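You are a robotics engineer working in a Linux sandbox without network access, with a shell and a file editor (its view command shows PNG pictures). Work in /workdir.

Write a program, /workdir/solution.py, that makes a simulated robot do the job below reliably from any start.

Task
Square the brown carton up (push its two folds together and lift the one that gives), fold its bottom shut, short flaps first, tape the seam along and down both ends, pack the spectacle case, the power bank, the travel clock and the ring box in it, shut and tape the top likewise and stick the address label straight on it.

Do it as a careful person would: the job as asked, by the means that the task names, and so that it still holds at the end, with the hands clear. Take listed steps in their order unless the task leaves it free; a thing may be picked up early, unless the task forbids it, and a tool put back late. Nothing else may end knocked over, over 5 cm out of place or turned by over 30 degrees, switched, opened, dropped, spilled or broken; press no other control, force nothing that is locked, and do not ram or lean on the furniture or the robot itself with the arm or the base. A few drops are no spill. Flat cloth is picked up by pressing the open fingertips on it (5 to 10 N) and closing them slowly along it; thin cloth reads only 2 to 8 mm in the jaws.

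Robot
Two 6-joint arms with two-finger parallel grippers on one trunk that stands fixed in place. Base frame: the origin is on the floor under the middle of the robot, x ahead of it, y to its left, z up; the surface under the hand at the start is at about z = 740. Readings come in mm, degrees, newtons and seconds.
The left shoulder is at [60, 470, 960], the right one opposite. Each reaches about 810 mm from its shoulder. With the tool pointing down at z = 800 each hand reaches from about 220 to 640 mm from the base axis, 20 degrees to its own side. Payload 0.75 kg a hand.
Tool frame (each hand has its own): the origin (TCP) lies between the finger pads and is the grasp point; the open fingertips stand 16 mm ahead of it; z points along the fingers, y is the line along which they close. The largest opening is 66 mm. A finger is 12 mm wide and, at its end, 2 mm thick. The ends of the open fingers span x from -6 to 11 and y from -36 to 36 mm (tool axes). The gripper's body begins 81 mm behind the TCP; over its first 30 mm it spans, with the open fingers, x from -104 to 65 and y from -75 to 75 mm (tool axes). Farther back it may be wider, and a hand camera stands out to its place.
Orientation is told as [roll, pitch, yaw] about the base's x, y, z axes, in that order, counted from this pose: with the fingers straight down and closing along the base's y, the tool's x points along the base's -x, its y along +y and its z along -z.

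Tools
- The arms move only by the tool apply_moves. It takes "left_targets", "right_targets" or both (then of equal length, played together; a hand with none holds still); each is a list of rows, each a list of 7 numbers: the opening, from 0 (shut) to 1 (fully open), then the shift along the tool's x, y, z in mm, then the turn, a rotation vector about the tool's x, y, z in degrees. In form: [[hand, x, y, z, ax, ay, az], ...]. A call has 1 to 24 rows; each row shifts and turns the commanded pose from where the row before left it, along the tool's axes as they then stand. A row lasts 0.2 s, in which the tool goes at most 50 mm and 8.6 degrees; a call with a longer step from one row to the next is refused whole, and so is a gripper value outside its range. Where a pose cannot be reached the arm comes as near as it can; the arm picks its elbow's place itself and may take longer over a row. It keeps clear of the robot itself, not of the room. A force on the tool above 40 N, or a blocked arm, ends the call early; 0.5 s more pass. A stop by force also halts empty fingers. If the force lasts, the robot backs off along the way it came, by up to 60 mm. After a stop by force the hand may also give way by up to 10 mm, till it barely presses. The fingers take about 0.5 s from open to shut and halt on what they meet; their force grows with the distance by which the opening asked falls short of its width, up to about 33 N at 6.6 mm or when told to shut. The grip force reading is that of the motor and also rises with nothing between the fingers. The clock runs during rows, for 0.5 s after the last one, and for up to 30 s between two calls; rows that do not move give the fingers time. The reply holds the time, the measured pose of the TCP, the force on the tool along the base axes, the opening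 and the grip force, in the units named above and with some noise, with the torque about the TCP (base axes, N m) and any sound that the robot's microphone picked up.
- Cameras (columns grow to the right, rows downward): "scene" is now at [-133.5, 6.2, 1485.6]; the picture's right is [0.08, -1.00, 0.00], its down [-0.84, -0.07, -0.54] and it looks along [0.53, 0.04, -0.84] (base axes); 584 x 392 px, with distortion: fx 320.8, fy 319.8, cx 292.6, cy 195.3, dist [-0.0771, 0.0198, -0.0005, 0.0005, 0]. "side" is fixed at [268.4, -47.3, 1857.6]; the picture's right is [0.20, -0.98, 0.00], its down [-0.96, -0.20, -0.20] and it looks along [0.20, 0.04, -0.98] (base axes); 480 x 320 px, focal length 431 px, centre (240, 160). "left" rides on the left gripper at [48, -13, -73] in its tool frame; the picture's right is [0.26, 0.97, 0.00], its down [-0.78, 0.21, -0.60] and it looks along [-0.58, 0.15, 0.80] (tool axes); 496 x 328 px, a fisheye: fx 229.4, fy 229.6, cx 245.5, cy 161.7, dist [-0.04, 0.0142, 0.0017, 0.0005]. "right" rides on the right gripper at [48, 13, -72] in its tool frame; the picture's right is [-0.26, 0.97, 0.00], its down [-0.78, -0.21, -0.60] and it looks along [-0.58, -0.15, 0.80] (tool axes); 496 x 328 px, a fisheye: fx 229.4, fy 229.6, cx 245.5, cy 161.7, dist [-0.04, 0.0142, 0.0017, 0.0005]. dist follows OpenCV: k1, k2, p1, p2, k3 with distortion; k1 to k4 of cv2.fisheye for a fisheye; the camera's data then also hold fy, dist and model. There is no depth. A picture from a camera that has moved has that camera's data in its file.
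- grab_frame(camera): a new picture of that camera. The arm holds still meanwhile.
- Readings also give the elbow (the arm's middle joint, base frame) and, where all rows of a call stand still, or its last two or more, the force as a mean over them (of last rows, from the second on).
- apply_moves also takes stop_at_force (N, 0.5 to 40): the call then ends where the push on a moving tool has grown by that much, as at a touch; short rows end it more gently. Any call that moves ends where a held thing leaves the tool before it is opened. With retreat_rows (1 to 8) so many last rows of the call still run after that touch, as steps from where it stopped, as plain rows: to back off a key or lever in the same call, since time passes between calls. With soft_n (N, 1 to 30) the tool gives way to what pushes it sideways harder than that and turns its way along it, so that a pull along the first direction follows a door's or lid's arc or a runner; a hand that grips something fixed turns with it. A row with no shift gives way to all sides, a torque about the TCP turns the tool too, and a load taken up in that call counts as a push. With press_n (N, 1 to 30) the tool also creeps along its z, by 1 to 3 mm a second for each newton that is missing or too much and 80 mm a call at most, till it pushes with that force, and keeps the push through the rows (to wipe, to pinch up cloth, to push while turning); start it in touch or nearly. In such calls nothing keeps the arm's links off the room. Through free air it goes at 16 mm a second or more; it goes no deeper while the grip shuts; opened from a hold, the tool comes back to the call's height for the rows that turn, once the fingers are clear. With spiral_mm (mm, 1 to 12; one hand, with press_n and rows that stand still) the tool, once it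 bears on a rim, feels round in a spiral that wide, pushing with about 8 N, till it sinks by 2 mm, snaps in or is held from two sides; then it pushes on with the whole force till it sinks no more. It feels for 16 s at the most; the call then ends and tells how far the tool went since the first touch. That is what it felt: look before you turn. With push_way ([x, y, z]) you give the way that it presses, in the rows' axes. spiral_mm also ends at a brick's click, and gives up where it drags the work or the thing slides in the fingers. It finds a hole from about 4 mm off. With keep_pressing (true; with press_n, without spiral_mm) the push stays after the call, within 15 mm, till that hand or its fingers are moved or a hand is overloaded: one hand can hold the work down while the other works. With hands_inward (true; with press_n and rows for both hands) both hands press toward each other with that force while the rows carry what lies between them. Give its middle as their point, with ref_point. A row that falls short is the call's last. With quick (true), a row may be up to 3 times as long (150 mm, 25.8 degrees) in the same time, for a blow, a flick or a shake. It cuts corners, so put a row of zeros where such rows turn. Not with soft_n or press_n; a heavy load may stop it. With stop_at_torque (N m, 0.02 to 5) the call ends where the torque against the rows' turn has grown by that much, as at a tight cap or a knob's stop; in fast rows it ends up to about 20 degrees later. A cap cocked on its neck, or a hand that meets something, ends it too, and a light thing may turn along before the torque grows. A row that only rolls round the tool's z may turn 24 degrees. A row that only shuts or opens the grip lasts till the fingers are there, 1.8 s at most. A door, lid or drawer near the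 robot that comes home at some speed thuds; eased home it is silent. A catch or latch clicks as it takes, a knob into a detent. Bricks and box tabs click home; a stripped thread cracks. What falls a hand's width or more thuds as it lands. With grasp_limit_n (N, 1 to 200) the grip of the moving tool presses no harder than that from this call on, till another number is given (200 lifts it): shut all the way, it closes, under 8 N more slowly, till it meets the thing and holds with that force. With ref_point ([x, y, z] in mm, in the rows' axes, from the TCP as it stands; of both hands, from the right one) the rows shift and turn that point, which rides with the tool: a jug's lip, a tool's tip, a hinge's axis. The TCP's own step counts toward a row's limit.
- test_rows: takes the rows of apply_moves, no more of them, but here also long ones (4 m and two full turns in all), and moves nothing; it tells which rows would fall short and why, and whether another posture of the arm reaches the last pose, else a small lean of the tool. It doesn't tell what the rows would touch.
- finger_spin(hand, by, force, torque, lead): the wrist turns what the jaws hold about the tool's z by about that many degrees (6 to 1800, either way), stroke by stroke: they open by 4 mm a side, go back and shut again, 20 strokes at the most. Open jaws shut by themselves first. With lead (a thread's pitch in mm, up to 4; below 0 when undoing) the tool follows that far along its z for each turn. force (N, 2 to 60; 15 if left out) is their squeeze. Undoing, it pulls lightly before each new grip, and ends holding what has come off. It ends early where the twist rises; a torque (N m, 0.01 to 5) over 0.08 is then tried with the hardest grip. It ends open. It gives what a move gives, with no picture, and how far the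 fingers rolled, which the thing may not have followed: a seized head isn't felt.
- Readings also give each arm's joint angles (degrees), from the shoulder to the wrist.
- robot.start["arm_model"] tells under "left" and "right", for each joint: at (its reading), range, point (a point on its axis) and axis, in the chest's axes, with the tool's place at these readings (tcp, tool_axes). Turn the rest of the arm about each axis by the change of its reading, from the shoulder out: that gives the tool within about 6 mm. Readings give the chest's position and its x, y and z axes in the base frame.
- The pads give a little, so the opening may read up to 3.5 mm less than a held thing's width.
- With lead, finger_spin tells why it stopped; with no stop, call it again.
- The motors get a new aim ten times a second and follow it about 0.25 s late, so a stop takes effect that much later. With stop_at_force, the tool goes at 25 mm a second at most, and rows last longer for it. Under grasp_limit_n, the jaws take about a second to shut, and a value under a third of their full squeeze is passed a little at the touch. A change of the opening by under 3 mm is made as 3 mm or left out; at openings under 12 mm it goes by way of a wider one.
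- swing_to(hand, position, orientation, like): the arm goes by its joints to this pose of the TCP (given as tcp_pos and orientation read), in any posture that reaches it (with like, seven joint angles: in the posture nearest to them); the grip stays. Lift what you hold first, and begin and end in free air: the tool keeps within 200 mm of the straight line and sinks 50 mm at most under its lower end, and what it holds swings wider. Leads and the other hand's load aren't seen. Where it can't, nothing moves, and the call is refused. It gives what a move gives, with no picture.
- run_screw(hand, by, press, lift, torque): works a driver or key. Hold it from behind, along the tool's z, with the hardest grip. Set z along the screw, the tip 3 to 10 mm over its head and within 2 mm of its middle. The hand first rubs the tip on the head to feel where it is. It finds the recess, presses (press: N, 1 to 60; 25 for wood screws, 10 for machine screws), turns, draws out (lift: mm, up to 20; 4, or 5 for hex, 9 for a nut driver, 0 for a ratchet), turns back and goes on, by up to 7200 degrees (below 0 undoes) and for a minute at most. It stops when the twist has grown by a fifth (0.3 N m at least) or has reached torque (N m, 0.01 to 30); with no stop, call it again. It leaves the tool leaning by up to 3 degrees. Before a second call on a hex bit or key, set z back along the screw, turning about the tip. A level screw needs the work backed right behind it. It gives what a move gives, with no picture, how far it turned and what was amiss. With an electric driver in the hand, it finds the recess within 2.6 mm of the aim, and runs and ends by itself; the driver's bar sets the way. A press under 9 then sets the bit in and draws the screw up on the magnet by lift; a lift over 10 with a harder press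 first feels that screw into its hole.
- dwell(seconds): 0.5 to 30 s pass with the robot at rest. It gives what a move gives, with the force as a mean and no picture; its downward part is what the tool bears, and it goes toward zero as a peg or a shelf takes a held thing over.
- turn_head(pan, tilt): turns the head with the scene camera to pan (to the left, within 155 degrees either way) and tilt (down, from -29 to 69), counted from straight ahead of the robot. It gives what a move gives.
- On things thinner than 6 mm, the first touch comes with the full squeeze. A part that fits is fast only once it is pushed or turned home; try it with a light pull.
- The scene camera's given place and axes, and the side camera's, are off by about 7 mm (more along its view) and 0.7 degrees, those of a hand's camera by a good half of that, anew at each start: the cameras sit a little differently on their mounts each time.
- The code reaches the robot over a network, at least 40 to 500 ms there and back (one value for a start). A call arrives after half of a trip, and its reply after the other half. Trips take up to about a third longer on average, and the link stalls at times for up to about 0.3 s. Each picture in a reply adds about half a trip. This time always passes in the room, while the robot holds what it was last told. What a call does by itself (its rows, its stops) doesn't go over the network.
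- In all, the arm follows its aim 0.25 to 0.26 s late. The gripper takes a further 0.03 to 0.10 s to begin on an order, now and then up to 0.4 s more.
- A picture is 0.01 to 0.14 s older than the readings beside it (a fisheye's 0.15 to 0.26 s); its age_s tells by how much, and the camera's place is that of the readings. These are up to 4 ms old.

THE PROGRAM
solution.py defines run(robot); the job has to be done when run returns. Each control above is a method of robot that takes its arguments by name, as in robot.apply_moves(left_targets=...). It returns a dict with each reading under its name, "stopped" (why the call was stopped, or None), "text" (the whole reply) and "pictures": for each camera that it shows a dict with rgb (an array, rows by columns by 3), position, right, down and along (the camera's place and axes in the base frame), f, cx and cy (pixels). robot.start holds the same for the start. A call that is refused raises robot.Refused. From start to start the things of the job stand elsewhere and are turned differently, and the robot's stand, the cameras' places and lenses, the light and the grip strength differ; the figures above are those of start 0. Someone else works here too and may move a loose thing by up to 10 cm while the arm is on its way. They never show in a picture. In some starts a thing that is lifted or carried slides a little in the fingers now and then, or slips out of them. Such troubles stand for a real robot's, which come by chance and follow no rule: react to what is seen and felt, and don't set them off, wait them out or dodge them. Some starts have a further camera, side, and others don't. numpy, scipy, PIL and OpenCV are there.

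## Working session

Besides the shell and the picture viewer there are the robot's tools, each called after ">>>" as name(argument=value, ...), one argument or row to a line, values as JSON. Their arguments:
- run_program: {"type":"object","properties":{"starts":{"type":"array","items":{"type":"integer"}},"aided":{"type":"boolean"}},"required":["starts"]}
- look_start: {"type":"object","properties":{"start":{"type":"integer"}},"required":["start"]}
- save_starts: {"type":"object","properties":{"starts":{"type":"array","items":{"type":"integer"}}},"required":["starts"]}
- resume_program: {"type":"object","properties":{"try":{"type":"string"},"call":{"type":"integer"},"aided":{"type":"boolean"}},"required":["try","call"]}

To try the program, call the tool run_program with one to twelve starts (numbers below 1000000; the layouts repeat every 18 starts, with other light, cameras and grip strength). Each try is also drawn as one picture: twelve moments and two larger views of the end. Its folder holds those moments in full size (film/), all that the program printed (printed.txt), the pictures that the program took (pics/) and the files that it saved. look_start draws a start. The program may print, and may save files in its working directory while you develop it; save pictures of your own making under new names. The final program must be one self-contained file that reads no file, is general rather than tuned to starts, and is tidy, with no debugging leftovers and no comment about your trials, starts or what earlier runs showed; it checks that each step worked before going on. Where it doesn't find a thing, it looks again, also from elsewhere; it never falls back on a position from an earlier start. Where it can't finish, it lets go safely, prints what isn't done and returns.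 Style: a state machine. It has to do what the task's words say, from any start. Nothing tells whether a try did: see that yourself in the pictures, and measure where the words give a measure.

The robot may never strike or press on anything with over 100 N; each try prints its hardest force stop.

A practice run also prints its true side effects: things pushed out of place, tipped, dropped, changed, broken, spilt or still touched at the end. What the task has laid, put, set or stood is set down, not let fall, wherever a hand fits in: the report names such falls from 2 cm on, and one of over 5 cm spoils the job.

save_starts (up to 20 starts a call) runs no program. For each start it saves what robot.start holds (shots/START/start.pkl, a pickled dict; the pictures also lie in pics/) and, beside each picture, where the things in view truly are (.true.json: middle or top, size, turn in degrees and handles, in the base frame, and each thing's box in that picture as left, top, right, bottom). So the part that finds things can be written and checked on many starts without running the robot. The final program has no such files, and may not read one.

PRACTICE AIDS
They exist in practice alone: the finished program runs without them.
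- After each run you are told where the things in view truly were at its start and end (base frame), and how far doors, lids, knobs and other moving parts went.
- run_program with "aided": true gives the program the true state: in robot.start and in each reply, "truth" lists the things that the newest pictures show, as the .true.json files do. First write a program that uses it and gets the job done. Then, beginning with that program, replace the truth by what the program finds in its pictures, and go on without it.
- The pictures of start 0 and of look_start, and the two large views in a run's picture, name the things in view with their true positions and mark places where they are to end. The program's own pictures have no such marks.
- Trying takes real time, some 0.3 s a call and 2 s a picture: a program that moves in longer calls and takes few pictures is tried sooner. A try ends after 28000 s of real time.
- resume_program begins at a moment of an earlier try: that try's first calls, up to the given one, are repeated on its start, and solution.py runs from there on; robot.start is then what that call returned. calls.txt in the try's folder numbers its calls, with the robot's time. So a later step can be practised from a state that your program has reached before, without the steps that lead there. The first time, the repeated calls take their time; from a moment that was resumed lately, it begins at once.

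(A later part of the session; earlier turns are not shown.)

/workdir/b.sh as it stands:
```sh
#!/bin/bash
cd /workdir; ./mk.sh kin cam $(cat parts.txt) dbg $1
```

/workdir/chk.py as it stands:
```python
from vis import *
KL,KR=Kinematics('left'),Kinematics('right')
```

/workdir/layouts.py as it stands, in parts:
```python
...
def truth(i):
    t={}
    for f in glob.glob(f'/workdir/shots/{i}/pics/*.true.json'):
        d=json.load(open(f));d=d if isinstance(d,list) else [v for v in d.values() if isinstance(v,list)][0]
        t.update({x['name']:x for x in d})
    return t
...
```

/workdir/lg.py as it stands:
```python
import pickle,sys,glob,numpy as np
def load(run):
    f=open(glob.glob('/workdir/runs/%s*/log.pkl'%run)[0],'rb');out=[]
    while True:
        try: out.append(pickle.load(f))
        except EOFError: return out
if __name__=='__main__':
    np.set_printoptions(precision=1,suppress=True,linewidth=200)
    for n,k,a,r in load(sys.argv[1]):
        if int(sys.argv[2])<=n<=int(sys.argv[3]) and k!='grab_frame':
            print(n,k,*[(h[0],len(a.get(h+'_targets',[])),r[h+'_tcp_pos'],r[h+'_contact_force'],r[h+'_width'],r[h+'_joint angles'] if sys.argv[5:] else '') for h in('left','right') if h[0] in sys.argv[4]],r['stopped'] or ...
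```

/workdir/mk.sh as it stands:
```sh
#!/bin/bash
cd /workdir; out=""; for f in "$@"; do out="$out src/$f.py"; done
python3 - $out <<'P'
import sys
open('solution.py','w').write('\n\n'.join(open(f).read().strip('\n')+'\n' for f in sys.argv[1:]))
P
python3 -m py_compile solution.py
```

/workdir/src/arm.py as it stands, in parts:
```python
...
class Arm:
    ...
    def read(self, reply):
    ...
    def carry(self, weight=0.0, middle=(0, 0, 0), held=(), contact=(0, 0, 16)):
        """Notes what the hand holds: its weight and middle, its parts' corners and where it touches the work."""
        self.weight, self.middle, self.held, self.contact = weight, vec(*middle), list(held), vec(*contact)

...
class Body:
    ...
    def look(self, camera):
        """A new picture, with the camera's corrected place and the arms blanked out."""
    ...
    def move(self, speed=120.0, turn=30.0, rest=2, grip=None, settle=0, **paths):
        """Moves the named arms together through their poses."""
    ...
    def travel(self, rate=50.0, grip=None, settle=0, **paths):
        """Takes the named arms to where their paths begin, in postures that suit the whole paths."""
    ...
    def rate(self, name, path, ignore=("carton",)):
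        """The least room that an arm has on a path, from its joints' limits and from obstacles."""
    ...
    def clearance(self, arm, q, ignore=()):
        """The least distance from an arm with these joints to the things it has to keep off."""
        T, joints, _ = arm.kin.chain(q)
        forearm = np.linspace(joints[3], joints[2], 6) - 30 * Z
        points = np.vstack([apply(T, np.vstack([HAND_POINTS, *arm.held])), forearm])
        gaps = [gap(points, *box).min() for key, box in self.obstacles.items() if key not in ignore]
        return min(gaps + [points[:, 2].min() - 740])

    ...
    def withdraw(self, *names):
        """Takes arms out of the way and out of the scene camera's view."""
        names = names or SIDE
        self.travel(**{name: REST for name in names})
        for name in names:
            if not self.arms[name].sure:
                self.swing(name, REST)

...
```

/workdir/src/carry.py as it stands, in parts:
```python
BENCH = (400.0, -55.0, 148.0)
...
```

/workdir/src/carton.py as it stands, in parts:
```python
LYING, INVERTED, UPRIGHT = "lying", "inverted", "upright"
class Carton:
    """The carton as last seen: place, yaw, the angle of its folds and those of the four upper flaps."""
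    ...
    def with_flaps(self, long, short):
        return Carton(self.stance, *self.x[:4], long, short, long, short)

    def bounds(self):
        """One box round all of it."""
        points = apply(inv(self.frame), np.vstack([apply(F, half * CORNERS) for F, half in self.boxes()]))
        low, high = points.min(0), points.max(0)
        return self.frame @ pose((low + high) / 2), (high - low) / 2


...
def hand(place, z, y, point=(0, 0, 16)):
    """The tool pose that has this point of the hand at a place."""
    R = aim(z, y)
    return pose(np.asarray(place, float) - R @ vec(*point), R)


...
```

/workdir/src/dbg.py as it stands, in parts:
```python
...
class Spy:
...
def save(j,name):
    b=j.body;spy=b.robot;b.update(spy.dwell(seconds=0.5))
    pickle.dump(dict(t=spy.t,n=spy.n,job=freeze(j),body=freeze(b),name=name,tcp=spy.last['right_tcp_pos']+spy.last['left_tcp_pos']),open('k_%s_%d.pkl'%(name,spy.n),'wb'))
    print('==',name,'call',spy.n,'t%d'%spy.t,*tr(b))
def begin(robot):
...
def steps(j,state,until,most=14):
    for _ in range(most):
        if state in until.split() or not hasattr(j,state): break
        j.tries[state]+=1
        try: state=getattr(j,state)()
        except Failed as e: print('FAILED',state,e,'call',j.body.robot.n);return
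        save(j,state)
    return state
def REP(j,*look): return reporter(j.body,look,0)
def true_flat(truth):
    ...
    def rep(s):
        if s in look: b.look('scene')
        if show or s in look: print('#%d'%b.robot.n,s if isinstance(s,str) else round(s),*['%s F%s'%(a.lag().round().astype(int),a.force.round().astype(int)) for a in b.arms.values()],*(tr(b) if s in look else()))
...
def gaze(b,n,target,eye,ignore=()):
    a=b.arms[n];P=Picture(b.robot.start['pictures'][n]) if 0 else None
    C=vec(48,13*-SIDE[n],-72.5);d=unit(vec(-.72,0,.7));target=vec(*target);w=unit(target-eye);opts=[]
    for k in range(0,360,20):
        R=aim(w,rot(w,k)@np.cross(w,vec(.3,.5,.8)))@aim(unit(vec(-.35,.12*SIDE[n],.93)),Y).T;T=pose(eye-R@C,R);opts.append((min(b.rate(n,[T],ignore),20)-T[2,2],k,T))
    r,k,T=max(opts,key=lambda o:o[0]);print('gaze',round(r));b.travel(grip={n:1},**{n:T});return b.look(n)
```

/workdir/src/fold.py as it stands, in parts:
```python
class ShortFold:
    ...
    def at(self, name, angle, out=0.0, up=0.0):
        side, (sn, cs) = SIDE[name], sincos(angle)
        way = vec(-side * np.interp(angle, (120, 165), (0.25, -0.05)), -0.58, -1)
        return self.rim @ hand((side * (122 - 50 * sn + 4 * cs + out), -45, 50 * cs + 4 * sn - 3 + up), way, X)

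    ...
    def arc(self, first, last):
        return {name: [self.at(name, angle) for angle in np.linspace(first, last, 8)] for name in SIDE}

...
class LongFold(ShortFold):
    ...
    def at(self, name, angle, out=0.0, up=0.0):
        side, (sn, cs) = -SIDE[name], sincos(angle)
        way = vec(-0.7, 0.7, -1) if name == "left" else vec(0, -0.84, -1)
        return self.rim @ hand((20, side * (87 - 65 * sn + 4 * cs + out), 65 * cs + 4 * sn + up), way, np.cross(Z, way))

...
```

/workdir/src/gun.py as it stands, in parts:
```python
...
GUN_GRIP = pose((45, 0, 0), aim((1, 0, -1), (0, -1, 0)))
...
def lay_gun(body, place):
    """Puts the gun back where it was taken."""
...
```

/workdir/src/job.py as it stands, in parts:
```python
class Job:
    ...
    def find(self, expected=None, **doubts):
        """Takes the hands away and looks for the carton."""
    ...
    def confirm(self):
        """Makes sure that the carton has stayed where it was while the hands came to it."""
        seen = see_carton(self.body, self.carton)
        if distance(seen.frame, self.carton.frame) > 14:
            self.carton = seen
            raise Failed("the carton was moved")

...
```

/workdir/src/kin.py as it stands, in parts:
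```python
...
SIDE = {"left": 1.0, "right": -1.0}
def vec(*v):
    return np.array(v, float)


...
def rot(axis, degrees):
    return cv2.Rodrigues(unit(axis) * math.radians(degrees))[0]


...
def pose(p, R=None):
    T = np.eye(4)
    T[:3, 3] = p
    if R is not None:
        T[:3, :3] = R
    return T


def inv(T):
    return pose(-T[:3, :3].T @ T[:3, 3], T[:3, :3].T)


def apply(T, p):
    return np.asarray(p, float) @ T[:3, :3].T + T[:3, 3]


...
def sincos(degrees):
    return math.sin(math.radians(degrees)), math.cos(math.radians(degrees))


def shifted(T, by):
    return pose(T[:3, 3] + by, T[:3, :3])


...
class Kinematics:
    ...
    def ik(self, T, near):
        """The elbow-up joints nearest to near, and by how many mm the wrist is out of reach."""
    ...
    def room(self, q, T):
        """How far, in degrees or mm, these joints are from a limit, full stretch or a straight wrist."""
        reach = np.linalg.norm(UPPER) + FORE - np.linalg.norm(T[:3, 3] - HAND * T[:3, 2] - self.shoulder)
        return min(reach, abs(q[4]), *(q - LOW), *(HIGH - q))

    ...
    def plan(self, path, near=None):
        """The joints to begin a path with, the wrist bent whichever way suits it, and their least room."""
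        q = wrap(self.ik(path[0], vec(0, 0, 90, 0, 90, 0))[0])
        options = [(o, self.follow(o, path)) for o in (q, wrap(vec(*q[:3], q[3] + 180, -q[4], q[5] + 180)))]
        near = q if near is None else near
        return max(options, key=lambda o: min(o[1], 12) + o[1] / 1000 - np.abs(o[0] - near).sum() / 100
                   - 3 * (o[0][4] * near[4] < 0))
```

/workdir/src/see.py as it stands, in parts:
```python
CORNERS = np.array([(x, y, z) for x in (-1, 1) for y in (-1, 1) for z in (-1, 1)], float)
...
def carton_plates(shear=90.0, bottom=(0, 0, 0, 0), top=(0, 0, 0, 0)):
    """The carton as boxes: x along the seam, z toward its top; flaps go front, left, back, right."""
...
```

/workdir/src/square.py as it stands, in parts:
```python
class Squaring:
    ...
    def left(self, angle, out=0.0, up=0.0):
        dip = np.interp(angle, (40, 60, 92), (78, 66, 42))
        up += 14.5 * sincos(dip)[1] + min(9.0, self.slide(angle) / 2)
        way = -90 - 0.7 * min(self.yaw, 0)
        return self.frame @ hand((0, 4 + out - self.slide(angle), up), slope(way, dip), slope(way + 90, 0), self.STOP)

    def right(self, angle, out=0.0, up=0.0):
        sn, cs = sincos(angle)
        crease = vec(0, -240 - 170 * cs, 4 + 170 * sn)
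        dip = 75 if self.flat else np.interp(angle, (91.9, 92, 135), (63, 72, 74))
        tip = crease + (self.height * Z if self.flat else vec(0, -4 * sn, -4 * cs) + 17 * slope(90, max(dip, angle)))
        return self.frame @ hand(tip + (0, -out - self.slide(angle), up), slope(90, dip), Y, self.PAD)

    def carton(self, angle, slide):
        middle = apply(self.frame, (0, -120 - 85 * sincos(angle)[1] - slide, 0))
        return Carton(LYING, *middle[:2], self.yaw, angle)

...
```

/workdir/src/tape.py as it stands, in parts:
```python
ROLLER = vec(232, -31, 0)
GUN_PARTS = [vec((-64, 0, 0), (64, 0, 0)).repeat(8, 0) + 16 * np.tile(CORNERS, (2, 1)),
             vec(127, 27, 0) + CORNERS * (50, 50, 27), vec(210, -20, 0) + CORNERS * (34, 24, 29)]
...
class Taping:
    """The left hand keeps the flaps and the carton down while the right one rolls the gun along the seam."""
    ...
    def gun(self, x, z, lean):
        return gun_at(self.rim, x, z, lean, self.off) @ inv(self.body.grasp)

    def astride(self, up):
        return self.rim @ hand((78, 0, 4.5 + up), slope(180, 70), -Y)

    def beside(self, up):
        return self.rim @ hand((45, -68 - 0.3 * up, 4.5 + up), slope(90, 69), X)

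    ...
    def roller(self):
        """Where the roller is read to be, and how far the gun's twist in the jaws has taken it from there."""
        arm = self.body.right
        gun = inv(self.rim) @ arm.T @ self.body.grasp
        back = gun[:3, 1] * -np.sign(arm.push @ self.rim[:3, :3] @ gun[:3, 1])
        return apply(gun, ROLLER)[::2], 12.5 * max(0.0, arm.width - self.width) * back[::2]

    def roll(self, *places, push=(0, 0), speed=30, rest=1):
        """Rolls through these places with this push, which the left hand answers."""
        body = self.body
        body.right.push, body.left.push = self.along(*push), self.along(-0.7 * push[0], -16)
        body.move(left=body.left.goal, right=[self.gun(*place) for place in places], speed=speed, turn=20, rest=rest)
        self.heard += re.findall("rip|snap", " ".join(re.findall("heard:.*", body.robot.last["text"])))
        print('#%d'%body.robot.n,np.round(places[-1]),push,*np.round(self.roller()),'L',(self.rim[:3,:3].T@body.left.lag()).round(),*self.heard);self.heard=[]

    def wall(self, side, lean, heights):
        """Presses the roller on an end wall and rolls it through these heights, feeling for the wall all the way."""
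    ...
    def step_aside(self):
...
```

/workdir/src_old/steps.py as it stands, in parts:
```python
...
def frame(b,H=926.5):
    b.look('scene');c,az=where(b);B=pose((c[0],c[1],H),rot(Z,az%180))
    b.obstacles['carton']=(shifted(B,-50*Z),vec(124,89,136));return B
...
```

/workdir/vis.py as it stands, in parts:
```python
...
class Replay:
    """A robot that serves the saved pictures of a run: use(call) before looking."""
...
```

```bash
cd /workdir; cat > src/e35.py <<'E'
def peek(b,n,c,side):
    gaze(b,n,apply(c.rim,(side*124,0,-25)),apply(c.rim,(side*250,0,110)))
def run(robot):
    j,s=begin(robot);b=j.body;L,R=b.left,b.right;c=j.carton;w=Taping(b,c);w.off=0;R.contact=apply(b.grasp,ROLLER)
    w.roll((-150,-52,-20),(-137,-52,-20),speed=15)
    w.wall(-1,-20,(-54,-30,-14,-3))
    w.roll((-136,4,-20),speed=20)
    w.roll((-131,12,-12),(-121,13,0),(-113,10,5),speed=20)
    if w.roller()[0][0]<-118: return
    w.roll((-114,12,5),push=(1,-10),rest=3)
    if w.roller()[0][0]<-122: return
    w.roll((-20,13,8),push=(.5,-10))
    w.step_aside()
    w.roll((120,13,12),push=(0,-10),rest=2);save(j,'edge')
    w.roll((121,13,25),speed=15)
    w.roll((130,10,45),(134,1,60),(132,-7,60),speed=20)
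    w.wall(1,60,(-8,-22,-38,-54));b.look('scene');save(j,'down')
    for l,x in((44,134),(34,137),(26,141),(18,144)): w.roll((x,-52,l),push=(-3,0))
    w.roll((165,-52,18))
    w.roll((185,-30,18),(190,60,16))
    L.push=np.zeros(3);b.move(left=[w.beside(0),w.beside(60)],speed=50);b.obstacles['carton']=c.with_flaps(90,90).bounds();b.withdraw('left')
    R.held=[apply(b.grasp,p) for p in GUN_PARTS];b.look('right');lay_gun(b,(463.8,-442.7,50.6))
    peek(b,'right',c,-1);j.find(c.with_flaps(90,90));save(j,'flip')
E
./b.sh e35; python3 mock.py 074_start12 234 | cut -c1-150 | grep -v "^#"
```

```text
resumed 074_start12/k_wall_234.pkl 0.5
== edge call 254 t629 2 ([353, 62, 742], -79, 0)
== down call 265 t650 2 ([353, 62, 742], -79, 0)
gaze 10
  see 397 -56 148 90 1.00/110
== flip call 292 t714 2 ([353, 62, 742], -79, 0)
mock done t=715 calls=60
```

>>> resume_program(
  try="074_start12",
  call=234,
)

```text
start 12: the program ran to its end; ended at 614 s after 11 calls; force stops 0; side effects: parcel back bottom is still touched; parcel front bottom is still touched; parcel gun is still touched; picture: runs/079_start12/film.png
truly, at the start (base frame, mm): brown carton middle [353.0, 62.0, 742.0], turned -79.0 degrees; spectacle case middle [350.0, 266.0, 757.0], turned -17.0 degrees; brown carton inside top [309.0, 54.0, 828.0], turned -79.0 degrees; power bank middle [438.0, 388.0, 751.0], turned -66.0 degrees; travel clock middle [487.0, 261.0, 753.0], turned 83.0 degrees; ring box middle [609.0, 309.0, 757.0], turned 79.0 degrees; address label middle [725.0, -362.0, 815.0], turned -100.0 degrees; brown carton back bottom flap middle [293.0, -122.0, 752.0], turned to 0.0 degrees (shut 90.0, open 0.0); brown carton front bottom flap middle [261.0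, 45.0, 742.0], turned to 0.0 degrees (shut 90.0, open 0.0); brown carton back wall middle [385.0, -105.0, 752.0], turned to 178.0 degrees (shut 90.0, open 0.0); brown carton left bottom flap middle [258.0, 80.0, 749.0], turned to 0.0 degrees (shut 90.0, open 0.0); brown carton left wall middle [347.0, 97.0, 749.0], turned to 2.0 degrees (shut 90.0, open 0.0); brown carton back top flap middle [477.0, -87.0, 752.0], turned to 0.0 degrees (shut 90.0, open 0.0); brown carton front top flap middle [445.0, 80.0, 742.0], turned to 0.0 degrees (shut 90.0, open 0.0); brown carton left top flap middle [435.0, 113.0, 749.0], turned to 0.0 degrees (shut 90.0, open 0.0); red tape gun middle [503.0, -365.0, 769.0], turned 50.0 degrees
truly, at the end (base frame, mm): brown carton middle [346.0, -128.0, 876.0], turned -32.0 degrees; spectacle case middle [350.0, 266.0, 757.0], turned -17.0 degrees; brown carton inside top [392.0, -55.0, 921.0], turned -32.0 degrees; power bank middle [438.0, 388.0, 751.0], turned -66.0 degrees; travel clock middle [487.0, 261.0, 753.0], turned 83.0 degrees; ring box middle [609.0, 309.0, 757.0], turned 79.0 degrees; address label middle [725.0, -362.0, 815.0], turned -100.0 degrees; brown carton left bottom flap middle [326.0, -13.0, 923.0], turned to 90.0 degrees (shut 90.0, open 0.0); red tape gun middle [524.0, -137.0, 1085.0], turned -24.0 degrees; brown carton left wall middle [289.0, 10.0, 876.0], turned to 89.8 degrees (shut 90.0, open 0.0); brown carton front bottom flap middle [369.0, -92.0, 927.0], turned to 90.3 degrees (shut 90.0, open 0.0); brown carton back bottom flap middle [416.0, -18.0, 927.0], turned to 90.3 degrees (shut 90.0, open 0.0); brown carton back wall middle [439.0, 19.0, 876.0], turned to 90.2 degrees (shut 90.0, open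 0.0); brown carton right bottom flap middle [459.0, -97.0, 923.0], turned to 90.0 degrees (shut 90.0, open 0.0); brown carton left top flap middle [289.0, 10.0, 786.0], turned to 0.0 degrees (shut 90.0, open 0.0); brown carton front top flap middle [346.0, -128.0, 783.0], turned to 0.5 degrees (shut 90.0, open 0.0)
truly, parts that move: brown carton back bottom flap turns from 90 (shut) to 0 (open) degrees: 0 at the start, 0 to 90.3 on the way, 90.3 at the end; brown carton front bottom flap turns from 90 (shut) to 0 (open) degrees: 0 at the start, 0 to 90.3 on the way, 90.3 at the end; brown carton back wall turns from 90 (shut) to 0 (open) degrees: 178 at the start, 90.1 to 178 on the way, 90.2 at the end; brown carton left bottom flap turns from 90 (shut) to 0 (open) degrees: 0 at the start, 0 to 90 on the way, 90 at the end; brown carton left wall turns from 90 (shut) to 0 (open) degrees: 2 at the start, 2 to 89.9 on the way, 89.8 at the end; brown carton back top flap turns from 90 (shut) to 0 (open) degrees: 0 at the start, 0 to 0 on the way, 0 at the end; brown carton front top flap turns from 90 (shut) to 0 (open) degrees: 0 at the start, 0 to 0.6 on the way, 0.5 at the end; brown carton left top flap turns from 90 (shut) to 0 (open) degrees: 0 at the start, 0 to 0 on the way, 0 at the end
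resumed 074_start12/k_wall_234.pkl 0.4
#236 [-137  -52  -20] (0, 0) [-137.  -57.] [0. 0.] L [-1.  2. -2.]
#237 [-136.  -54.  -20.] (4, 0) [-134.  -57.] [-0. -0.] L [-1.  2. -2.]
#238 [-134.  -52.  -20.] (8, 0) [-123.  -54.] [-9. -3.] L [-0.  2. -2.]
#239 [-123.  -50.  -20.] (8, 0) [-120.  -54.] [-16.  -6.] L [-0.  2. -2.]
#240 [-120.  -22.  -20.] (8, 0) [-119.  -28.] [-20.  -7.] L [-0.  2. -2.] rip
#241 [-119.   -2.  -20.] (8, 0) [-118.   -6.] [-20.  -7.] L [-0.  2. -2.] rip
#242 [-118.    8.  -20.] (8, 0) [-117.    4.] [-20.  -7.] L [-0.  2. -2.]
#243 [-136    4  -20] (0, 0) [-136.    2.] [0. 0.] L [-0.  2. -2.]
#245 [-113   10    5] (0, 0) [-122.   12.] [ 0. -0.] L [-1.  2. -2.]
```

```bash
cd /workdir; python3 - <<'E'
s=open('/workdir/src/e35.py').read()
a=s.index("    if w.roller()[0][0]<-118");b=s.index("    w.roll((-20,13,8)")
s=s[:a]+'''    x=-113
    for _ in range(3):
        if w.roller()[0][0]>-116: break
        x+=-112-w.roller()[0][0];w.roll((x,10,5),speed=20,rest=2)
    else: return
    w.roll((x,12,5),push=(0,-10),rest=3)
    if w.roller()[0][0]<-122: return
'''+s[b:]
open('/workdir/src/e35.py','w').write(s)
E
./b.sh e35; python3 mock.py 074_start12 234 | cut -c1-150 | grep -v "^#"|tail -1
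```

```text
mock done t=715 calls=60
```

>>> resume_program(
  try="074_start12",
  call=234,
)

```text
start 12: the program ran to its end; ended at 744 s after 59 calls; force stops 0; side effects: none; picture: runs/080_start12/film.png
truly, at the start (base frame, mm): brown carton middle [353.0, 62.0, 742.0], turned -79.0 degrees; spectacle case middle [350.0, 266.0, 757.0], turned -17.0 degrees; brown carton inside top [309.0, 54.0, 828.0], turned -79.0 degrees; power bank middle [438.0, 388.0, 751.0], turned -66.0 degrees; travel clock middle [487.0, 261.0, 753.0], turned 83.0 degrees; ring box middle [609.0, 309.0, 757.0], turned 79.0 degrees; address label middle [725.0, -362.0, 815.0], turned -100.0 degrees; brown carton back bottom flap middle [293.0, -122.0, 752.0], turned to 0.0 degrees (shut 90.0, open 0.0); brown carton front bottom flap middle [261.0, 45.0, 742.0], turned to 0.0 degrees (shut 90.0, open 0.0); brown carton back wall middle [385.0, -105.0, 752.0], turned to 178.0 degrees (shut 90.0, open 0.0); brown carton left bottom flap middle [258.0, 80.0, 749.0], turned to 0.0 degrees (shut 90.0, open 0.0); brown carton left wall middle [347.0, 97.0, 749.0], turned to 2.0 degrees (shut 90.0, open 0.0); brown carton back top flap middle [477.0, -87.0, 752.0], turned to 0.0 degrees (shut 90.0, open 0.0); brown carton front top flap middle [445.0, 80.0, 742.0], turned to 0.0 degrees (shut 90.0, open 0.0); brown carton left top flap middle [435.0, 113.0, 749.0], turned to 0.0 degrees (shut 90.0, open 0.0); red tape gun middle [503.0, -365.0, 769.0], turned 50.0 degrees
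truly, at the end (base frame, mm): brown carton middle [352.0, -128.0, 876.0], turned -31.0 degrees; spectacle case middle [350.0, 266.0, 757.0], turned -17.0 degrees; brown carton inside top [396.0, -54.0, 921.0], turned -31.0 degrees; power bank middle [438.0, 388.0, 751.0], turned -66.0 degrees; travel clock middle [487.0, 261.0, 753.0], turned 83.0 degrees; ring box middle [609.0, 309.0, 757.0], turned 79.0 degrees; address label middle [725.0, -362.0, 815.0], turned -100.0 degrees
truly, parts that move: brown carton back bottom flap turns from 90 (shut) to 0 (open) degrees: 0 at the start, 0 to 90.3 on the way, 90.2 at the end; brown carton front bottom flap turns from 90 (shut) to 0 (open) degrees: 0 at the start, 0 to 90.3 on the way, 90.2 at the end; brown carton back wall turns from 90 (shut) to 0 (open) degrees: 178 at the start, 90.1 to 178 on the way, 90.1 at the end; brown carton left bottom flap turns from 90 (shut) to 0 (open) degrees: 0 at the start, 0 to 90 on the way, 89.9 at the end; brown carton left wall turns from 90 (shut) to 0 (open) degrees: 2 at the start, 2 to 89.9 on the way, 89.9 at the end; brown carton back top flap turns from 90 (shut) to 0 (open) degrees: 0 at the start, 0 to 0 on the way, 0 at the end; brown carton front top flap turns from 90 (shut) to 0 (open) degrees: 0 at the start, 0 to 0.5 on the way, 0.4 at the end; brown carton left top flap turns from 90 (shut) to 0 (open) degrees: 0 at the start, 0 to 0 on the way, 0 at the end
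resumed 074_start12/k_wall_234.pkl 0.4
#236 [-137  -52  -20] (0, 0) [-137.  -57.] [0. 0.] L [-1.  2. -2.]
#237 [-136.  -54.  -20.] (4, 0) [-134.  -57.] [-0. -0.] L [-1.  2. -2.]
#238 [-134.  -52.  -20.] (8, 0) [-123.  -55.] [-9. -3.] L [-0.  2. -2.]
#239 [-123.  -49.  -20.] (8, 0) [-120.  -55.] [-16.  -6.] L [-0.  2. -2.]
#240 [-120.  -20.  -20.] (8, 0) [-119.  -28.] [-17.  -6.] L [-1.  2. -2.] rip
#241 [-119.   -1.  -20.] (8, 0) [-118.   -7.] [-20.  -7.] L [-1.  2. -2.] rip
#242 [-118.   10.  -20.] (8, 0) [-116.    9.] [-20.  -7.] L [-1.  2. -2.]
#243 [-136    4  -20] (0, 0) [-136.    4.] [0. 0.] L [-1.  2. -2.] rip
#245 [-113   10    5] (0, 0) [-119.   13.] [ 0. -0.] L [-1.  2. -2.]
#246 [-106.   10.    5.] (0, 0) [-107.   13.] [ 0. -0.] L [-1.  2. -2.]
#247 [-106.   12.    5.] (0, -10) [-106.   13.] [-0.  0.] L [-1.  2. -2.]
#248 [-20  13   8] (0.5, -10) [-21.  13.] [-0.  0.] L [-1.  2. -2.] rip rip rip
#254 [120  13  12] (0, -10) [116.  14.] [-0.  0.] L [-1.  0.  0.]
== edge call 255 t641  None
#256 [121  13  25] (0, 0) [124.  12.] [ 0. -0.] L [-1.  0.  0.]
#258 [132  -7  60] (0, 0) [134.  -6.] [ 0. -0.] L [-1.  1.  0.]
#259 [136.  -8.  60.] (-4, 0) [133.  -7.] [ 0. -0.] L [-1.  1.  0.]
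#260 [133.  -9.  60.] (-8, 0) [125. -10.] [ 3. -5.] L [-1.  0.  0.] rip
#261 [125.  -3.  60.] (-8, 0) [120.  -7.] [  9. -15.] L [-1.  0.  0.]
#262 [120.  -8.  60.] (-8, 0) [119. -10.] [  9. -15.] L [-1.  1.  0.]
#263 [119. -21.  60.] (-8, 0) [119. -21.] [  9. -15.] L [-1.  1.  0.] rip
#264 [119. -38.  60.] (-8, 0) [118. -39.] [  9. -15.] L [-1.  1. -0.]
== down call 266 t668  None
#267 [134 -52  44] (-3, 0) [126. -55.] [ 12. -12.] L [-1.  1.  0.]
#268 [137 -52  34] (-3, 0) [129. -54.] [ 14. -10.] L [-1.  1.  0.]
#269 [141 -52  26] (-3, 0) [136. -52.] [16. -8.] L [-1.  1.  0.]
#270 [144 -52  18] (-3, 0) [142. -49.] [17. -5.] L [-1.  1.  0.]
#271 [165 -52  18] (0, 0) [166. -53.] [ 0. -0.] L [-1.  1.  0.]
   !! heard: snap
#272 [190  60  16] (0, 0) [191.  58.] [ 0. -0.] L [-1.  1.  0.] snap
gaze 10
  see 401 -54 150 91 0.84/83
== flip call 293 t744  None
```

```bash
cd /workdir; cat > a1.py <<'E'
from vis import *
r=Replay('080');print([(k,os.path.basename(f)) for k,f in enumerate(r.files)])
g=lambda f,k=1.3:cv2.resize((255*(cv2.imread(f)/255.)**.7).astype('uint8'),None,fx=k,fy=k,interpolation=cv2.INTER_CUBIC)
a=g(r.files[2]);s=g(r.files[3],3)[430:430+a.shape[0],700:700+a.shape[1]]
cv2.imwrite('v/m.png',np.hstack([a,s]))
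E
python3 a1.py
```

```text
[(0, '314_scene.png'), (1, '326_right.png'), (2, '339_right.png'), (3, '343_scene.png')]
```

View /workdir/v/m.png

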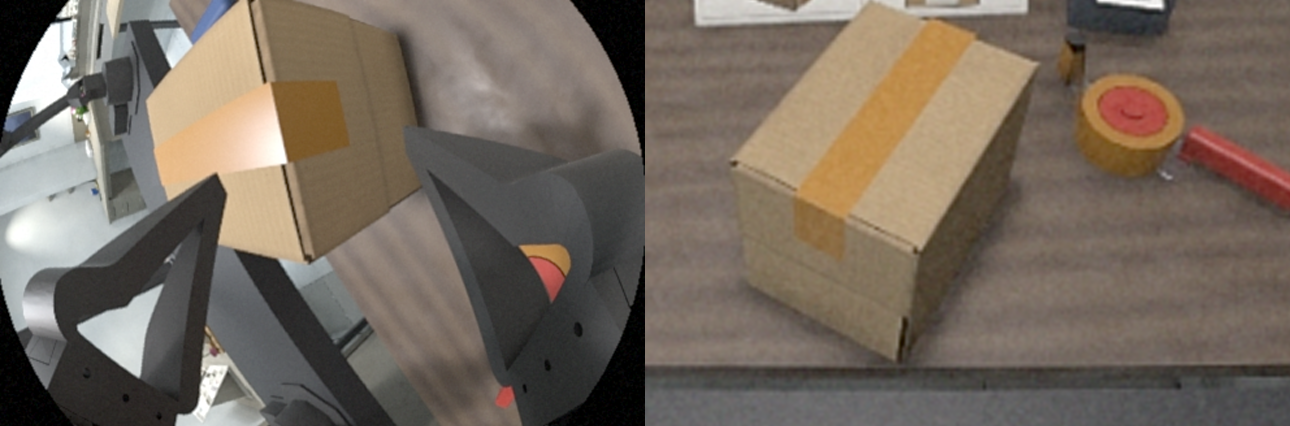

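```bash
cd /workdir
cat > a1.py <<'E'
from vis import *
import layouts
r=Replay('080');b=r.b;b.right.carry();b.left.carry()
def palm(frame,side,tilt,out=0.,zg=-27.5):
    sn,cs=sincos(tilt);return frame@hand((0,side*(89+out),zg),(0,-side*cs,-sn),-side*X,(1,0,17))
def frames(c,place,way,zg=-27.5):
    g0=apply(c.frame,(0,0,zg));g1=vec(*place[:2],740+52.5-zg);out=[]
    for turn,go,z in((0,0,g0[2]),(0,0,g0[2]+25),(15,.15,905),(45,.4,935),(90,.7,935),(135,.9,930),(165,1,885),(180,1,g1[2]+25),(180,1,g1[2])):
        p=g0+go*(g1-g0);p[2]=z;out.append((pose(p,rot(Z,c.yaw+go*(place[2]-c.yaw))@rot(Y,way*turn))@pose(-zg*Z),turn))
    return out
for B in((400,-55,148),(410,-45,153),(390,-65,143)):
  c=Carton(INVERTED,*B)
  for P in((385,50,180),(385,40,195),(385,30,210),(385,30,165)):
    for way in(1,-1):
        F=frames(c,P,way);o=[]
        for n,s in(('left',-1),('right',1)):
            path=[palm(F[0][0],s,18,25)]+[palm(f,s,18*sincos(t)[1]) for f,t in F]+[palm(F[-1][0],s,-18,25)]
            o+=[round(b.arms[n].kin.plan(path)[1]),round(b.rate(n,path))]
        print(B,P,way,o,end=' | ' if way>0 else '\n')
print(min(apply(f@F0,h*CORNERS)[:,2].min() for f,t in F[1:-1] for F0,h in carton_plates(90,[0]*4,[90]*4)))
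for i in(0,1,2,3,4,5,9,11,12,13,15,16):
    t=layouts.truth(i);t=t if isinstance(t,dict) else {x['name']:x for x in t}
    print(i,*[(np.round(t[k]['centre'][:2]).astype(int).tolist(),round(t[k]['yaw'])) for k in('spectacle case','power bank','travel clock','ring box','address label') if k in t])
E
python3 a1.py
```

```text
(400, -55, 148) (385, 50, 180) 1 [6, 6, 13, 13] | (400, -55, 148) (385, 50, 180) -1 [6, 6, -2, -2]
(400, -55, 148) (385, 40, 195) 1 [5, 5, 13, 13] | (400, -55, 148) (385, 40, 195) -1 [6, 6, -2, -2]
(400, -55, 148) (385, 30, 210) 1 [-4, -4, 11, 11] | (400, -55, 148) (385, 30, 210) -1 [6, 6, -2, -2]
(400, -55, 148) (385, 30, 165) 1 [6, 6, 5, 5] | (400, -55, 148) (385, 30, 165) -1 [6, 6, -2, -2]
(410, -45, 153) (385, 50, 180) 1 [12, 12, 23, -7] | (410, -45, 153) (385, 50, 180) -1 [12, 12, 2, -7]
(410, -45, 153) (385, 40, 195) 1 [5, 5, 22, -7] | (410, -45, 153) (385, 40, 195) -1 [12, 12, 2, -7]
(410, -45, 153) (385, 30, 210) 1 [-4, -4, 11, -7] | (410, -45, 153) (385, 30, 210) -1 [12, 12, 2, -7]
(410, -45, 153) (385, 30, 165) 1 [12, 12, 7, -7] | (410, -45, 153) (385, 30, 165) -1 [12, 12, 2, -7]
(390, -65, 143) (385, 50, 180) 1 [-2, -2, 0, 0] | (390, -65, 143) (385, 50, 180) -1 [-2, -2, -5, -5]
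(390, -65, 143) (385, 40, 195) 1 [-2, -2, 0, 0] | (390, -65, 143) (385, 40, 195) -1 [-2, -2, -5, -5]
(390, -65, 143) (385, 30, 210) 1 [-4, -4, 0, 0] | (390, -65, 143) (385, 30, 210) -1 [-9, -9, -5, -5]
(390, -65, 143) (385, 30, 165) 1 [-2, -2, -4, -4] | (390, -65, 143) (385, 30, 165) -1 [-2, -2, -5, -5]
765.0
0 ([312, 275], -97) ([462, 357], 173) ([353, 469], 147) ([418, 224], -161) ([642, -410], -60)
1 ([370, 235], -2) ([486, 354], -85) ([381, 326], 92) ([322, 421], 148) ([605, -410], -90)
2 ([355, 240], 14) ([434, 351], 99) ([560, 360], -4) ([549, 258], -47) ([664, -377], -115)
3 ([449, 235], 16) ([585, 333], -65) ([317, 258], 83) ([486, 355], -104) ([644, -387], -86)
4 ([345, 267], -2) ([529, 354], -167) ([312, 360], 125) ([584, 262], 163) ([674, -356], -95)
5 ([405, 270], -96) ([525, 428], -51) ([404, 424], -155) ([604, 244], -149) ([719, -375], -99)
9 ([321, 231], 5) ([402, 361], -115) ([252, 315], 88) ([290, 455], -1) ([566, -449], -92)
11 ([384, 227], 4) ([574, 305], -85) ([377, 359], 136) ([468, 337], 85) ([703, -361], -117)
12 ([350, 266], -17) ([438, 388], -66) ([487, 261], 83) ([609, 309], 79) ([725, -362], -100)
13 ([352, 259], -32) ([612, 373], -19) ([299, 379], -134) ([454, 417], 130) ([650, -352], -116)
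15 ([385, 235], 4) ([444, 336], 128) ([307, 336], -113) ([608, 263], -150) ([640, -454], -72)
16 ([378, 264], -9) ([550, 306], -95) ([504, 435], 115) ([411, 352], -120) ([659, -383], -85)
```

```bash
cd /workdir; python3 - <<'E'
s=open('a1.py').read()
s=s[:s.index('for B in')]+'''
c=Carton(INVERTED,400,-55,148);F=frames(c,(385,50,180),1)
for n,s in(('left',-1),('right',1)):
    path=[palm(F[0][0],s,18,25)]+[palm(f,s,18*sincos(t)[1]) for f,t in F]+[palm(F[-1][0],s,-18,25)]
    k=b.arms[n].kin;q=k.plan(path)[0]
    for T in path: q=k.ik(T,q)[0];print(n,q.round(),round(k.room(q,T)),round(b.clearance(b.arms[n],q,('carton',))))
'''
open('a1.py','w').write(s)
E
python3 a1.py
```

```text
left [26. 64. 51. 71. 88. 65.] 6 8
left [29. 63. 52. 72. 85. 65.] 7 20
left [29. 60. 52. 72. 86. 67.] 10 38
left [27. 46. 74. 78. 77. 45.] 24 59
left [25. 35. 97. 93. 73.  3.] 35 87
left [ 21.  35. 106.  99.  83. -52.] 35 85
left [ 19.  30. 109.  89.  79. -92.] 40 101
left [  20.   28.  117.   93.   68. -128.] 42 71
left [  21.   32.  120.  100.   64. -152.] 23 37
left [  21.   37.  119.  102.   65. -156.] 19 12
left [  17.   36.  121.   99.   67. -157.] 18 12
right [ 40.  24. 147. 161.  63.   3.] 14 13
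right [ 42.  25. 142. 162.  60.   4.] 13 8
right [ 42.  19. 143. 161.  55.   6.] 14 8
right [ 43.  14. 141. 161.  49.  -7.] 14 33
right [ 42.  15. 137. 156.  55. -35.] 19 55
right [ 34.  28. 124. 129.  71. -68.] 42 88
right [ 31.  30. 108. 103.  66. -94.] 40 110
right [  33.   33.  106.  101.   59. -123.] 37 102
right [  35.   37.  109.  109.   56. -147.] 28 72
right [  35.   41.  108.  111.   57. -150.] 25 47
right [  32.   40.  112.  110.   59. -152.] 23 43
```

```bash
cd /workdir; python3 - <<'E'
s=open('a1.py').read()
s=s[:s.index('c=Carton(INV')]+'''
import itertools
b.grasp=inv(GUN_GRIP);b.obstacles['tools']=(pose((550,-580,715)),vec(250,230,100))
def rooms(st,B):
    c=Carton(st,*B);o=[]
    for W in(ShortFold,LongFold):
        w=W(b,c);arc=w.arc(0,w.STAGES[-1][0]);o+=[b.rate(n,[w.at(n,-10,18,55)]+arc[n][::3]+arc[n][-1:]) for n in SIDE]
    w=Taping(b,c);o+=[b.rate('left',[w.astride(75),w.astride(0),w.beside(35),w.beside(0)]),b.rate('right',[w.gun(-160,20,0),w.gun(-150,-55,-20),w.gun(-118,10,-20),w.gun(120,14,15),w.gun(130,0,60),w.gun(118,-40,60),w.gun(170,-50,35)])]
    if st==INVERTED:
        F=frames(c,(385,50,180),1)[:5]
        o+=[b.rate(n,[palm(F[0][0],s,20,20)]+[palm(f,s,20*sincos(t)[1]) for f,t in F]) for n,s in(('left',-1),('right',1))]
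    return np.round(o).astype(int)
for st in(INVERTED,UPRIGHT):
    res=sorted(((min(r),B,r) for B in itertools.product((385,400,415),(-65,-50,-35),(142,148,154,160)) for r in[rooms(st,B)]),key=lambda x:-x[0])
    for x in res[:5]: print(st,*x)
    print('now',rooms(st,BENCH))
'''
open('a1.py','w').write(s)
E
time python3 a1.py
```

```text
inverted 10 (385, -65, 148) [19 26 30 20 32 37 10 12]
inverted 9 (385, -50, 148) [23 19 30 20 35 34 11  9]
inverted 7 (385, -65, 154) [13  7 25 22 35 15 16 25]
inverted 7 (385, -35, 148) [27 12 29 21 37 31 13  7]
inverted 7 (400, -50, 148) [22  7 31 21 32 25  8 12]
now [20 10 31 21 31 27  7 13]
upright 12 (400, -50, 154) [13 17 17 12 31 21]
upright 11 (385, -50, 154) [14 26 15 11 33 25]
upright 11 (385, -35, 154) [18 22 15 11 35 24]
upright 10 (385, -65, 154) [10 28 15 11 31 26]
upright 10 (385, -50, 160) [10 10 10 16 34 11]
now [15 28 23  8 27 28]
real	0m3.675s
user	0m3.739s
sys	0m0.087s
```

```bash
cd /workdir; sed -i 's/^BENCH = .*/BENCH = (390.0, -52.0, 150.0)/' src/carry.py; sed -i 's/^STAND = \(.*\)/STAND = \1\nPACKING = (385.0, 45.0, 180.0)/' src/carry.py
cat >> src/carry.py <<'E'


class Flip:
    """Both open hands press the long walls between them and turn the carton end over end."""

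    GRIP, SIDES = -27.5, {"left": -1, "right": 1}
    STAGES = ((0, 0, 0), (0, 0, 25), (15, 0.15, 57), (45, 0.4, 87), (90, 0.7, 87), (135, 0.9, 82), (165, 1, 37),
              (180, 1, -14), (180, 1, -29.5))

    def __init__(self, body, carton):
        self.body, self.stages = body, []
        start = apply(carton.frame, self.GRIP * Z)
        for turn, share, rise in self.STAGES:
            place = start + np.r_[share * (PACKING[:2] - start[:2]), rise]
            axes = rot(Z, carton.yaw + share * (PACKING[2] - carton.yaw)) @ rot(Y, turn)
            self.stages.append((pose(place, axes) @ pose(-self.GRIP * Z), 19 * sincos(turn)[1]))

    def hands(self, stage, out=0.0, up=0.0):
        frame, (sn, cs) = self.stages[stage][0], sincos(self.stages[stage][1])
        return {name: shifted(frame @ hand((0, side * (89 + out), self.GRIP), (0, -side * cs, -sn), -side * X, (1, 0, 18)), up * Z)
                for name, side in self.SIDES.items()}

    def hover(self):
        for arm in self.body.arms.values():
            arm.carry(contact=(1, 0, 17))
        poses = [self.hands(0, 25, 40)] + [self.hands(stage) for stage in range(len(self.stages))]
        self.body.travel(grip=1, **{name: [p[name] for p in poses] for name in SIDE})

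    def press(self, stage, force, **options):
        for name, side in self.SIDES.items():
            self.body.arms[name].push = -side * force * self.stages[stage][0][:3, 1]
        self.body.move(**self.hands(stage), **options)

    def turn(self, rep):
        body, last = self.body, len(self.stages) - 1
        body.move(speed=40, settle=2, **self.hands(0, 10))
        self.press(0, 0, speed=15)
        self.press(0, 13, rest=4); rep('grip')
        for stage in range(1, last):
            self.press(stage, 13, speed=50, turn=25, rest=0); rep(stage)
        self.press(last, 13, speed=10); rep('down')
        self.press(last, 0, rest=3)
        body.move(speed=30, rest=0, **self.hands(last, 20, 4))
        body.move(speed=80, **self.hands(last, 40, 90))
E
python3 - <<'E'
s=open('/workdir/src/job.py').read()
s+='''
    def flip(self):
        way = Flip(self.body, self.carton)
        way.hover()
        self.confirm()
        way.turn(REP(self, 4))
        self.find(Carton(UPRIGHT, *PACKING), shear=1, flaps=3)
        return "pack"
'''
open('/workdir/src/job.py','w').write(s)
E
cat > src/e36.py <<'E'
def run(robot):
    j,s=begin(robot);b=j.body;steps(j,s,'pack')
    for n,p in(('case',(350,266)),('bank',(438,388)),('clock',(487,261)),('ring',(609,309))):
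        gaze(b,'left',(*p,755),(p[0]-90,p[1]+30,880))
E
sed -i 's/^def REP(j,\*look): return reporter(j.body,look,0)/def REP(j,*look,show=0): return reporter(j.body,look,show)/' src/dbg.py; sed -i 's/REP(self, 4)/REP(self, 4, show=1)/' src/job.py
./b.sh e36; python3 mock.py 080_start12 293 | cut -c1-150
```

```text
resumed 080_start12/k_flip_293.pkl 0.6
  see 401 -54 150 90 1.00/85
#300 grip [1 0 1] F[0 0 0] [ 0  0 -1] F[0 0 0]
#301 1 [1 0 0] F[0 0 0] [ 0  0 -1] F[0 0 0]
#302 2 [1 0 0] F[0 0 0] [ 0  0 -1] F[0 0 0]
#303 3 [1 0 0] F[0 0 0] [0 0 0] F[0 0 0]
#305 4 [1 0 0] F[0 0 0] [0 0 0] F[0 0 0] 2 ([353, 62, 742], -79, 0)
#306 5 [0 0 0] F[0 0 0] [0 0 0] F[0 0 0]
#307 6 [1 0 0] F[0 0 0] [1 0 0] F[0 0 0]
#308 7 [1 1 0] F[0 0 0] [1 0 0] F[0 0 0]
#309 down [1 1 0] F[0 0 0] [ 1 -1  0] F[0 0 0]
  see 385 45 180 90 0 0 0 -1 0.99/105
== pack call 316 t788 2 ([353, 62, 742], -79, 0)
gaze 21
gaze 21
gaze 21
gaze 21
mock done t=809 calls=40
```

>>> resume_program(
  try="080_start12",
  call=293,
  aided=true,
)

```text
start 12: the program ran to its end; ended at 834 s after 41 calls; force stops 0; side effects: none; picture: runs/081_start12/film.png
truly, at the start (base frame, mm): brown carton middle [353.0, 62.0, 742.0], turned -79.0 degrees; spectacle case middle [350.0, 266.0, 757.0], turned -17.0 degrees; brown carton inside top [309.0, 54.0, 828.0], turned -79.0 degrees; power bank middle [438.0, 388.0, 751.0], turned -66.0 degrees; travel clock middle [487.0, 261.0, 753.0], turned 83.0 degrees; ring box middle [609.0, 309.0, 757.0], turned 79.0 degrees; address label middle [725.0, -362.0, 815.0], turned -100.0 degrees; brown carton back bottom flap middle [293.0, -122.0, 752.0], turned to 0.0 degrees (shut 90.0, open 0.0); brown carton front bottom flap middle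 [261.0, 45.0, 742.0], turned to 0.0 degrees (shut 90.0, open 0.0); brown carton back wall middle [385.0, -105.0, 752.0], turned to 178.0 degrees (shut 90.0, open 0.0); brown carton left bottom flap middle [258.0, 80.0, 749.0], turned to 0.0 degrees (shut 90.0, open 0.0); brown carton left wall middle [347.0, 97.0, 749.0], turned to 2.0 degrees (shut 90.0, open 0.0); brown carton back top flap middle [477.0, -87.0, 752.0], turned to 0.0 degrees (shut 90.0, open 0.0); brown carton front top flap middle [445.0, 80.0, 742.0], turned to 0.0 degrees (shut 90.0, open 0.0); brown carton left top flap middle [435.0, 113.0, 749.0], turned to 0.0 degrees (shut 90.0, open 0.0); red tape gun middle [503.0, -365.0, 769.0], turned 50.0 degrees
truly, at the end (base frame, mm): brown carton middle [403.0, -44.0, 792.0], turned 180.0 degrees; spectacle case middle [350.0, 266.0, 757.0], turned -17.0 degrees; power bank middle [438.0, 388.0, 751.0], turned -66.0 degrees; travel clock middle [487.0, 261.0, 753.0], turned 83.0 degrees; ring box middle [609.0, 309.0, 757.0], turned 79.0 degrees; address label middle [725.0, -362.0, 815.0], turned -100.0 degrees; brown carton back wall middle [404.0, 129.0, 792.0], turned to 90.3 degrees (shut 90.0, open 0.0); brown carton back top flap middle [403.0, 127.0, 886.0], turned to 3.9 degrees (shut 90.0, open 0.0); brown carton left wall middle [525.0, 42.0, 792.0], turned to 89.7 degrees (shut 90.0, open 0.0); brown carton left top flap middle [525.0, 42.0, 882.0], turned to -0.3 degrees (shut 90.0, open 0.0); brown carton left bottom flap middle [482.0, 42.0, 746.0], turned to 89.8 degrees (shut 90.0, open 0.0); brown carton back bottom flap middle [403.0, 86.0, 742.0], turned to 90.0 degrees (shut 90.0, open 0.0); brown carton front bottom flap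 middle [403.0, -1.0, 742.0], turned to 90.1 degrees (shut 90.0, open 0.0); brown carton right bottom flap middle [324.0, 43.0, 746.0], turned to 89.8 degrees (shut 90.0, open 0.0); brown carton front top flap middle [403.0, -43.0, 886.0], turned to 1.4 degrees (shut 90.0, open 0.0); brown carton right wall middle [281.0, 44.0, 792.0], turned to 89.7 degrees (shut 90.0, open 0.0)
truly, parts that move: brown carton back bottom flap turns from 90 (shut) to 0 (open) degrees: 0 at the start, 0 to 90.3 on the way, 90 at the end; brown carton front bottom flap turns from 90 (shut) to 0 (open) degrees: 0 at the start, 0 to 90.3 on the way, 90.1 at the end; brown carton back wall turns from 90 (shut) to 0 (open) degrees: 178 at the start, 90.1 to 178 on the way, 90.3 at the end; brown carton left bottom flap turns from 90 (shut) to 0 (open) degrees: 0 at the start, 0 to 90 on the way, 89.8 at the end; brown carton left wall turns from 90 (shut) to 0 (open) degrees: 2 at the start, 2 to 89.9 on the way, 89.7 at the end; brown carton back top flap turns from 90 (shut) to 0 (open) degrees: 0 at the start, 0 to 3.9 on the way, 3.9 at the end; brown carton front top flap turns from 90 (shut) to 0 (open) degrees: 0 at the start, 0 to 1.4 on the way, 1.4 at the end; brown carton left top flap turns from 90 (shut) to 0 (open) degrees: 0 at the start, -0.3 to 0 on the way, -0.3 at the end
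resumed 080_start12/k_flip_293.pkl 0.3
  see 402 -54 150 90 0.74/64
#302 grip [ 0 -1 -2] F[11 11 -2] [1 0 0] F[ -7 -14  -1]
#303 1 [ 1 -2  2] F[24  4 -6] [1 0 3] F[  0  -8 -12]
#304 2 [-2 -1  2] F[20  6 -6] [ 2 -2  2] F[ -9 -16 -12]
#305 3 [ 0 -1 -1] F[12  7 -5] [ 3 -2  2] F[-14 -16   5]
#307 4 [ 1  2 -1] F[3 7 5] [ 3 -1  3] F[-11 -14   5] 89.9  ([404, -76, 938], -8, 90)
#308 5 [3 2 0] F[ 9  6 -6] [0 0 2] F[ -9 -16   1]
#309 6 [3 0 3] F[10 14 -7] [ 1 -2 -1] F[ -7 -22   4]
#310 7 [ -3   6 -28] F[-3 22 32] [-1 -2 -5] F[  3 -16   8]
#311 down [-10   6 -44] F[-5  5  6] [ -8   1 -14] F[-5 -7  1]
POSTURE left [-19.8 -19.5  77.8   7.   91.4  -4.9] [-10. -20.  80.   0.  90.   0.]
  see 409 44 179 90 6 1 2 0 0.69/76
== pack call 319 t804  ([403, -44, 792], 180, 90)
gaze 21
gaze 21
gaze 21
gaze 21
```

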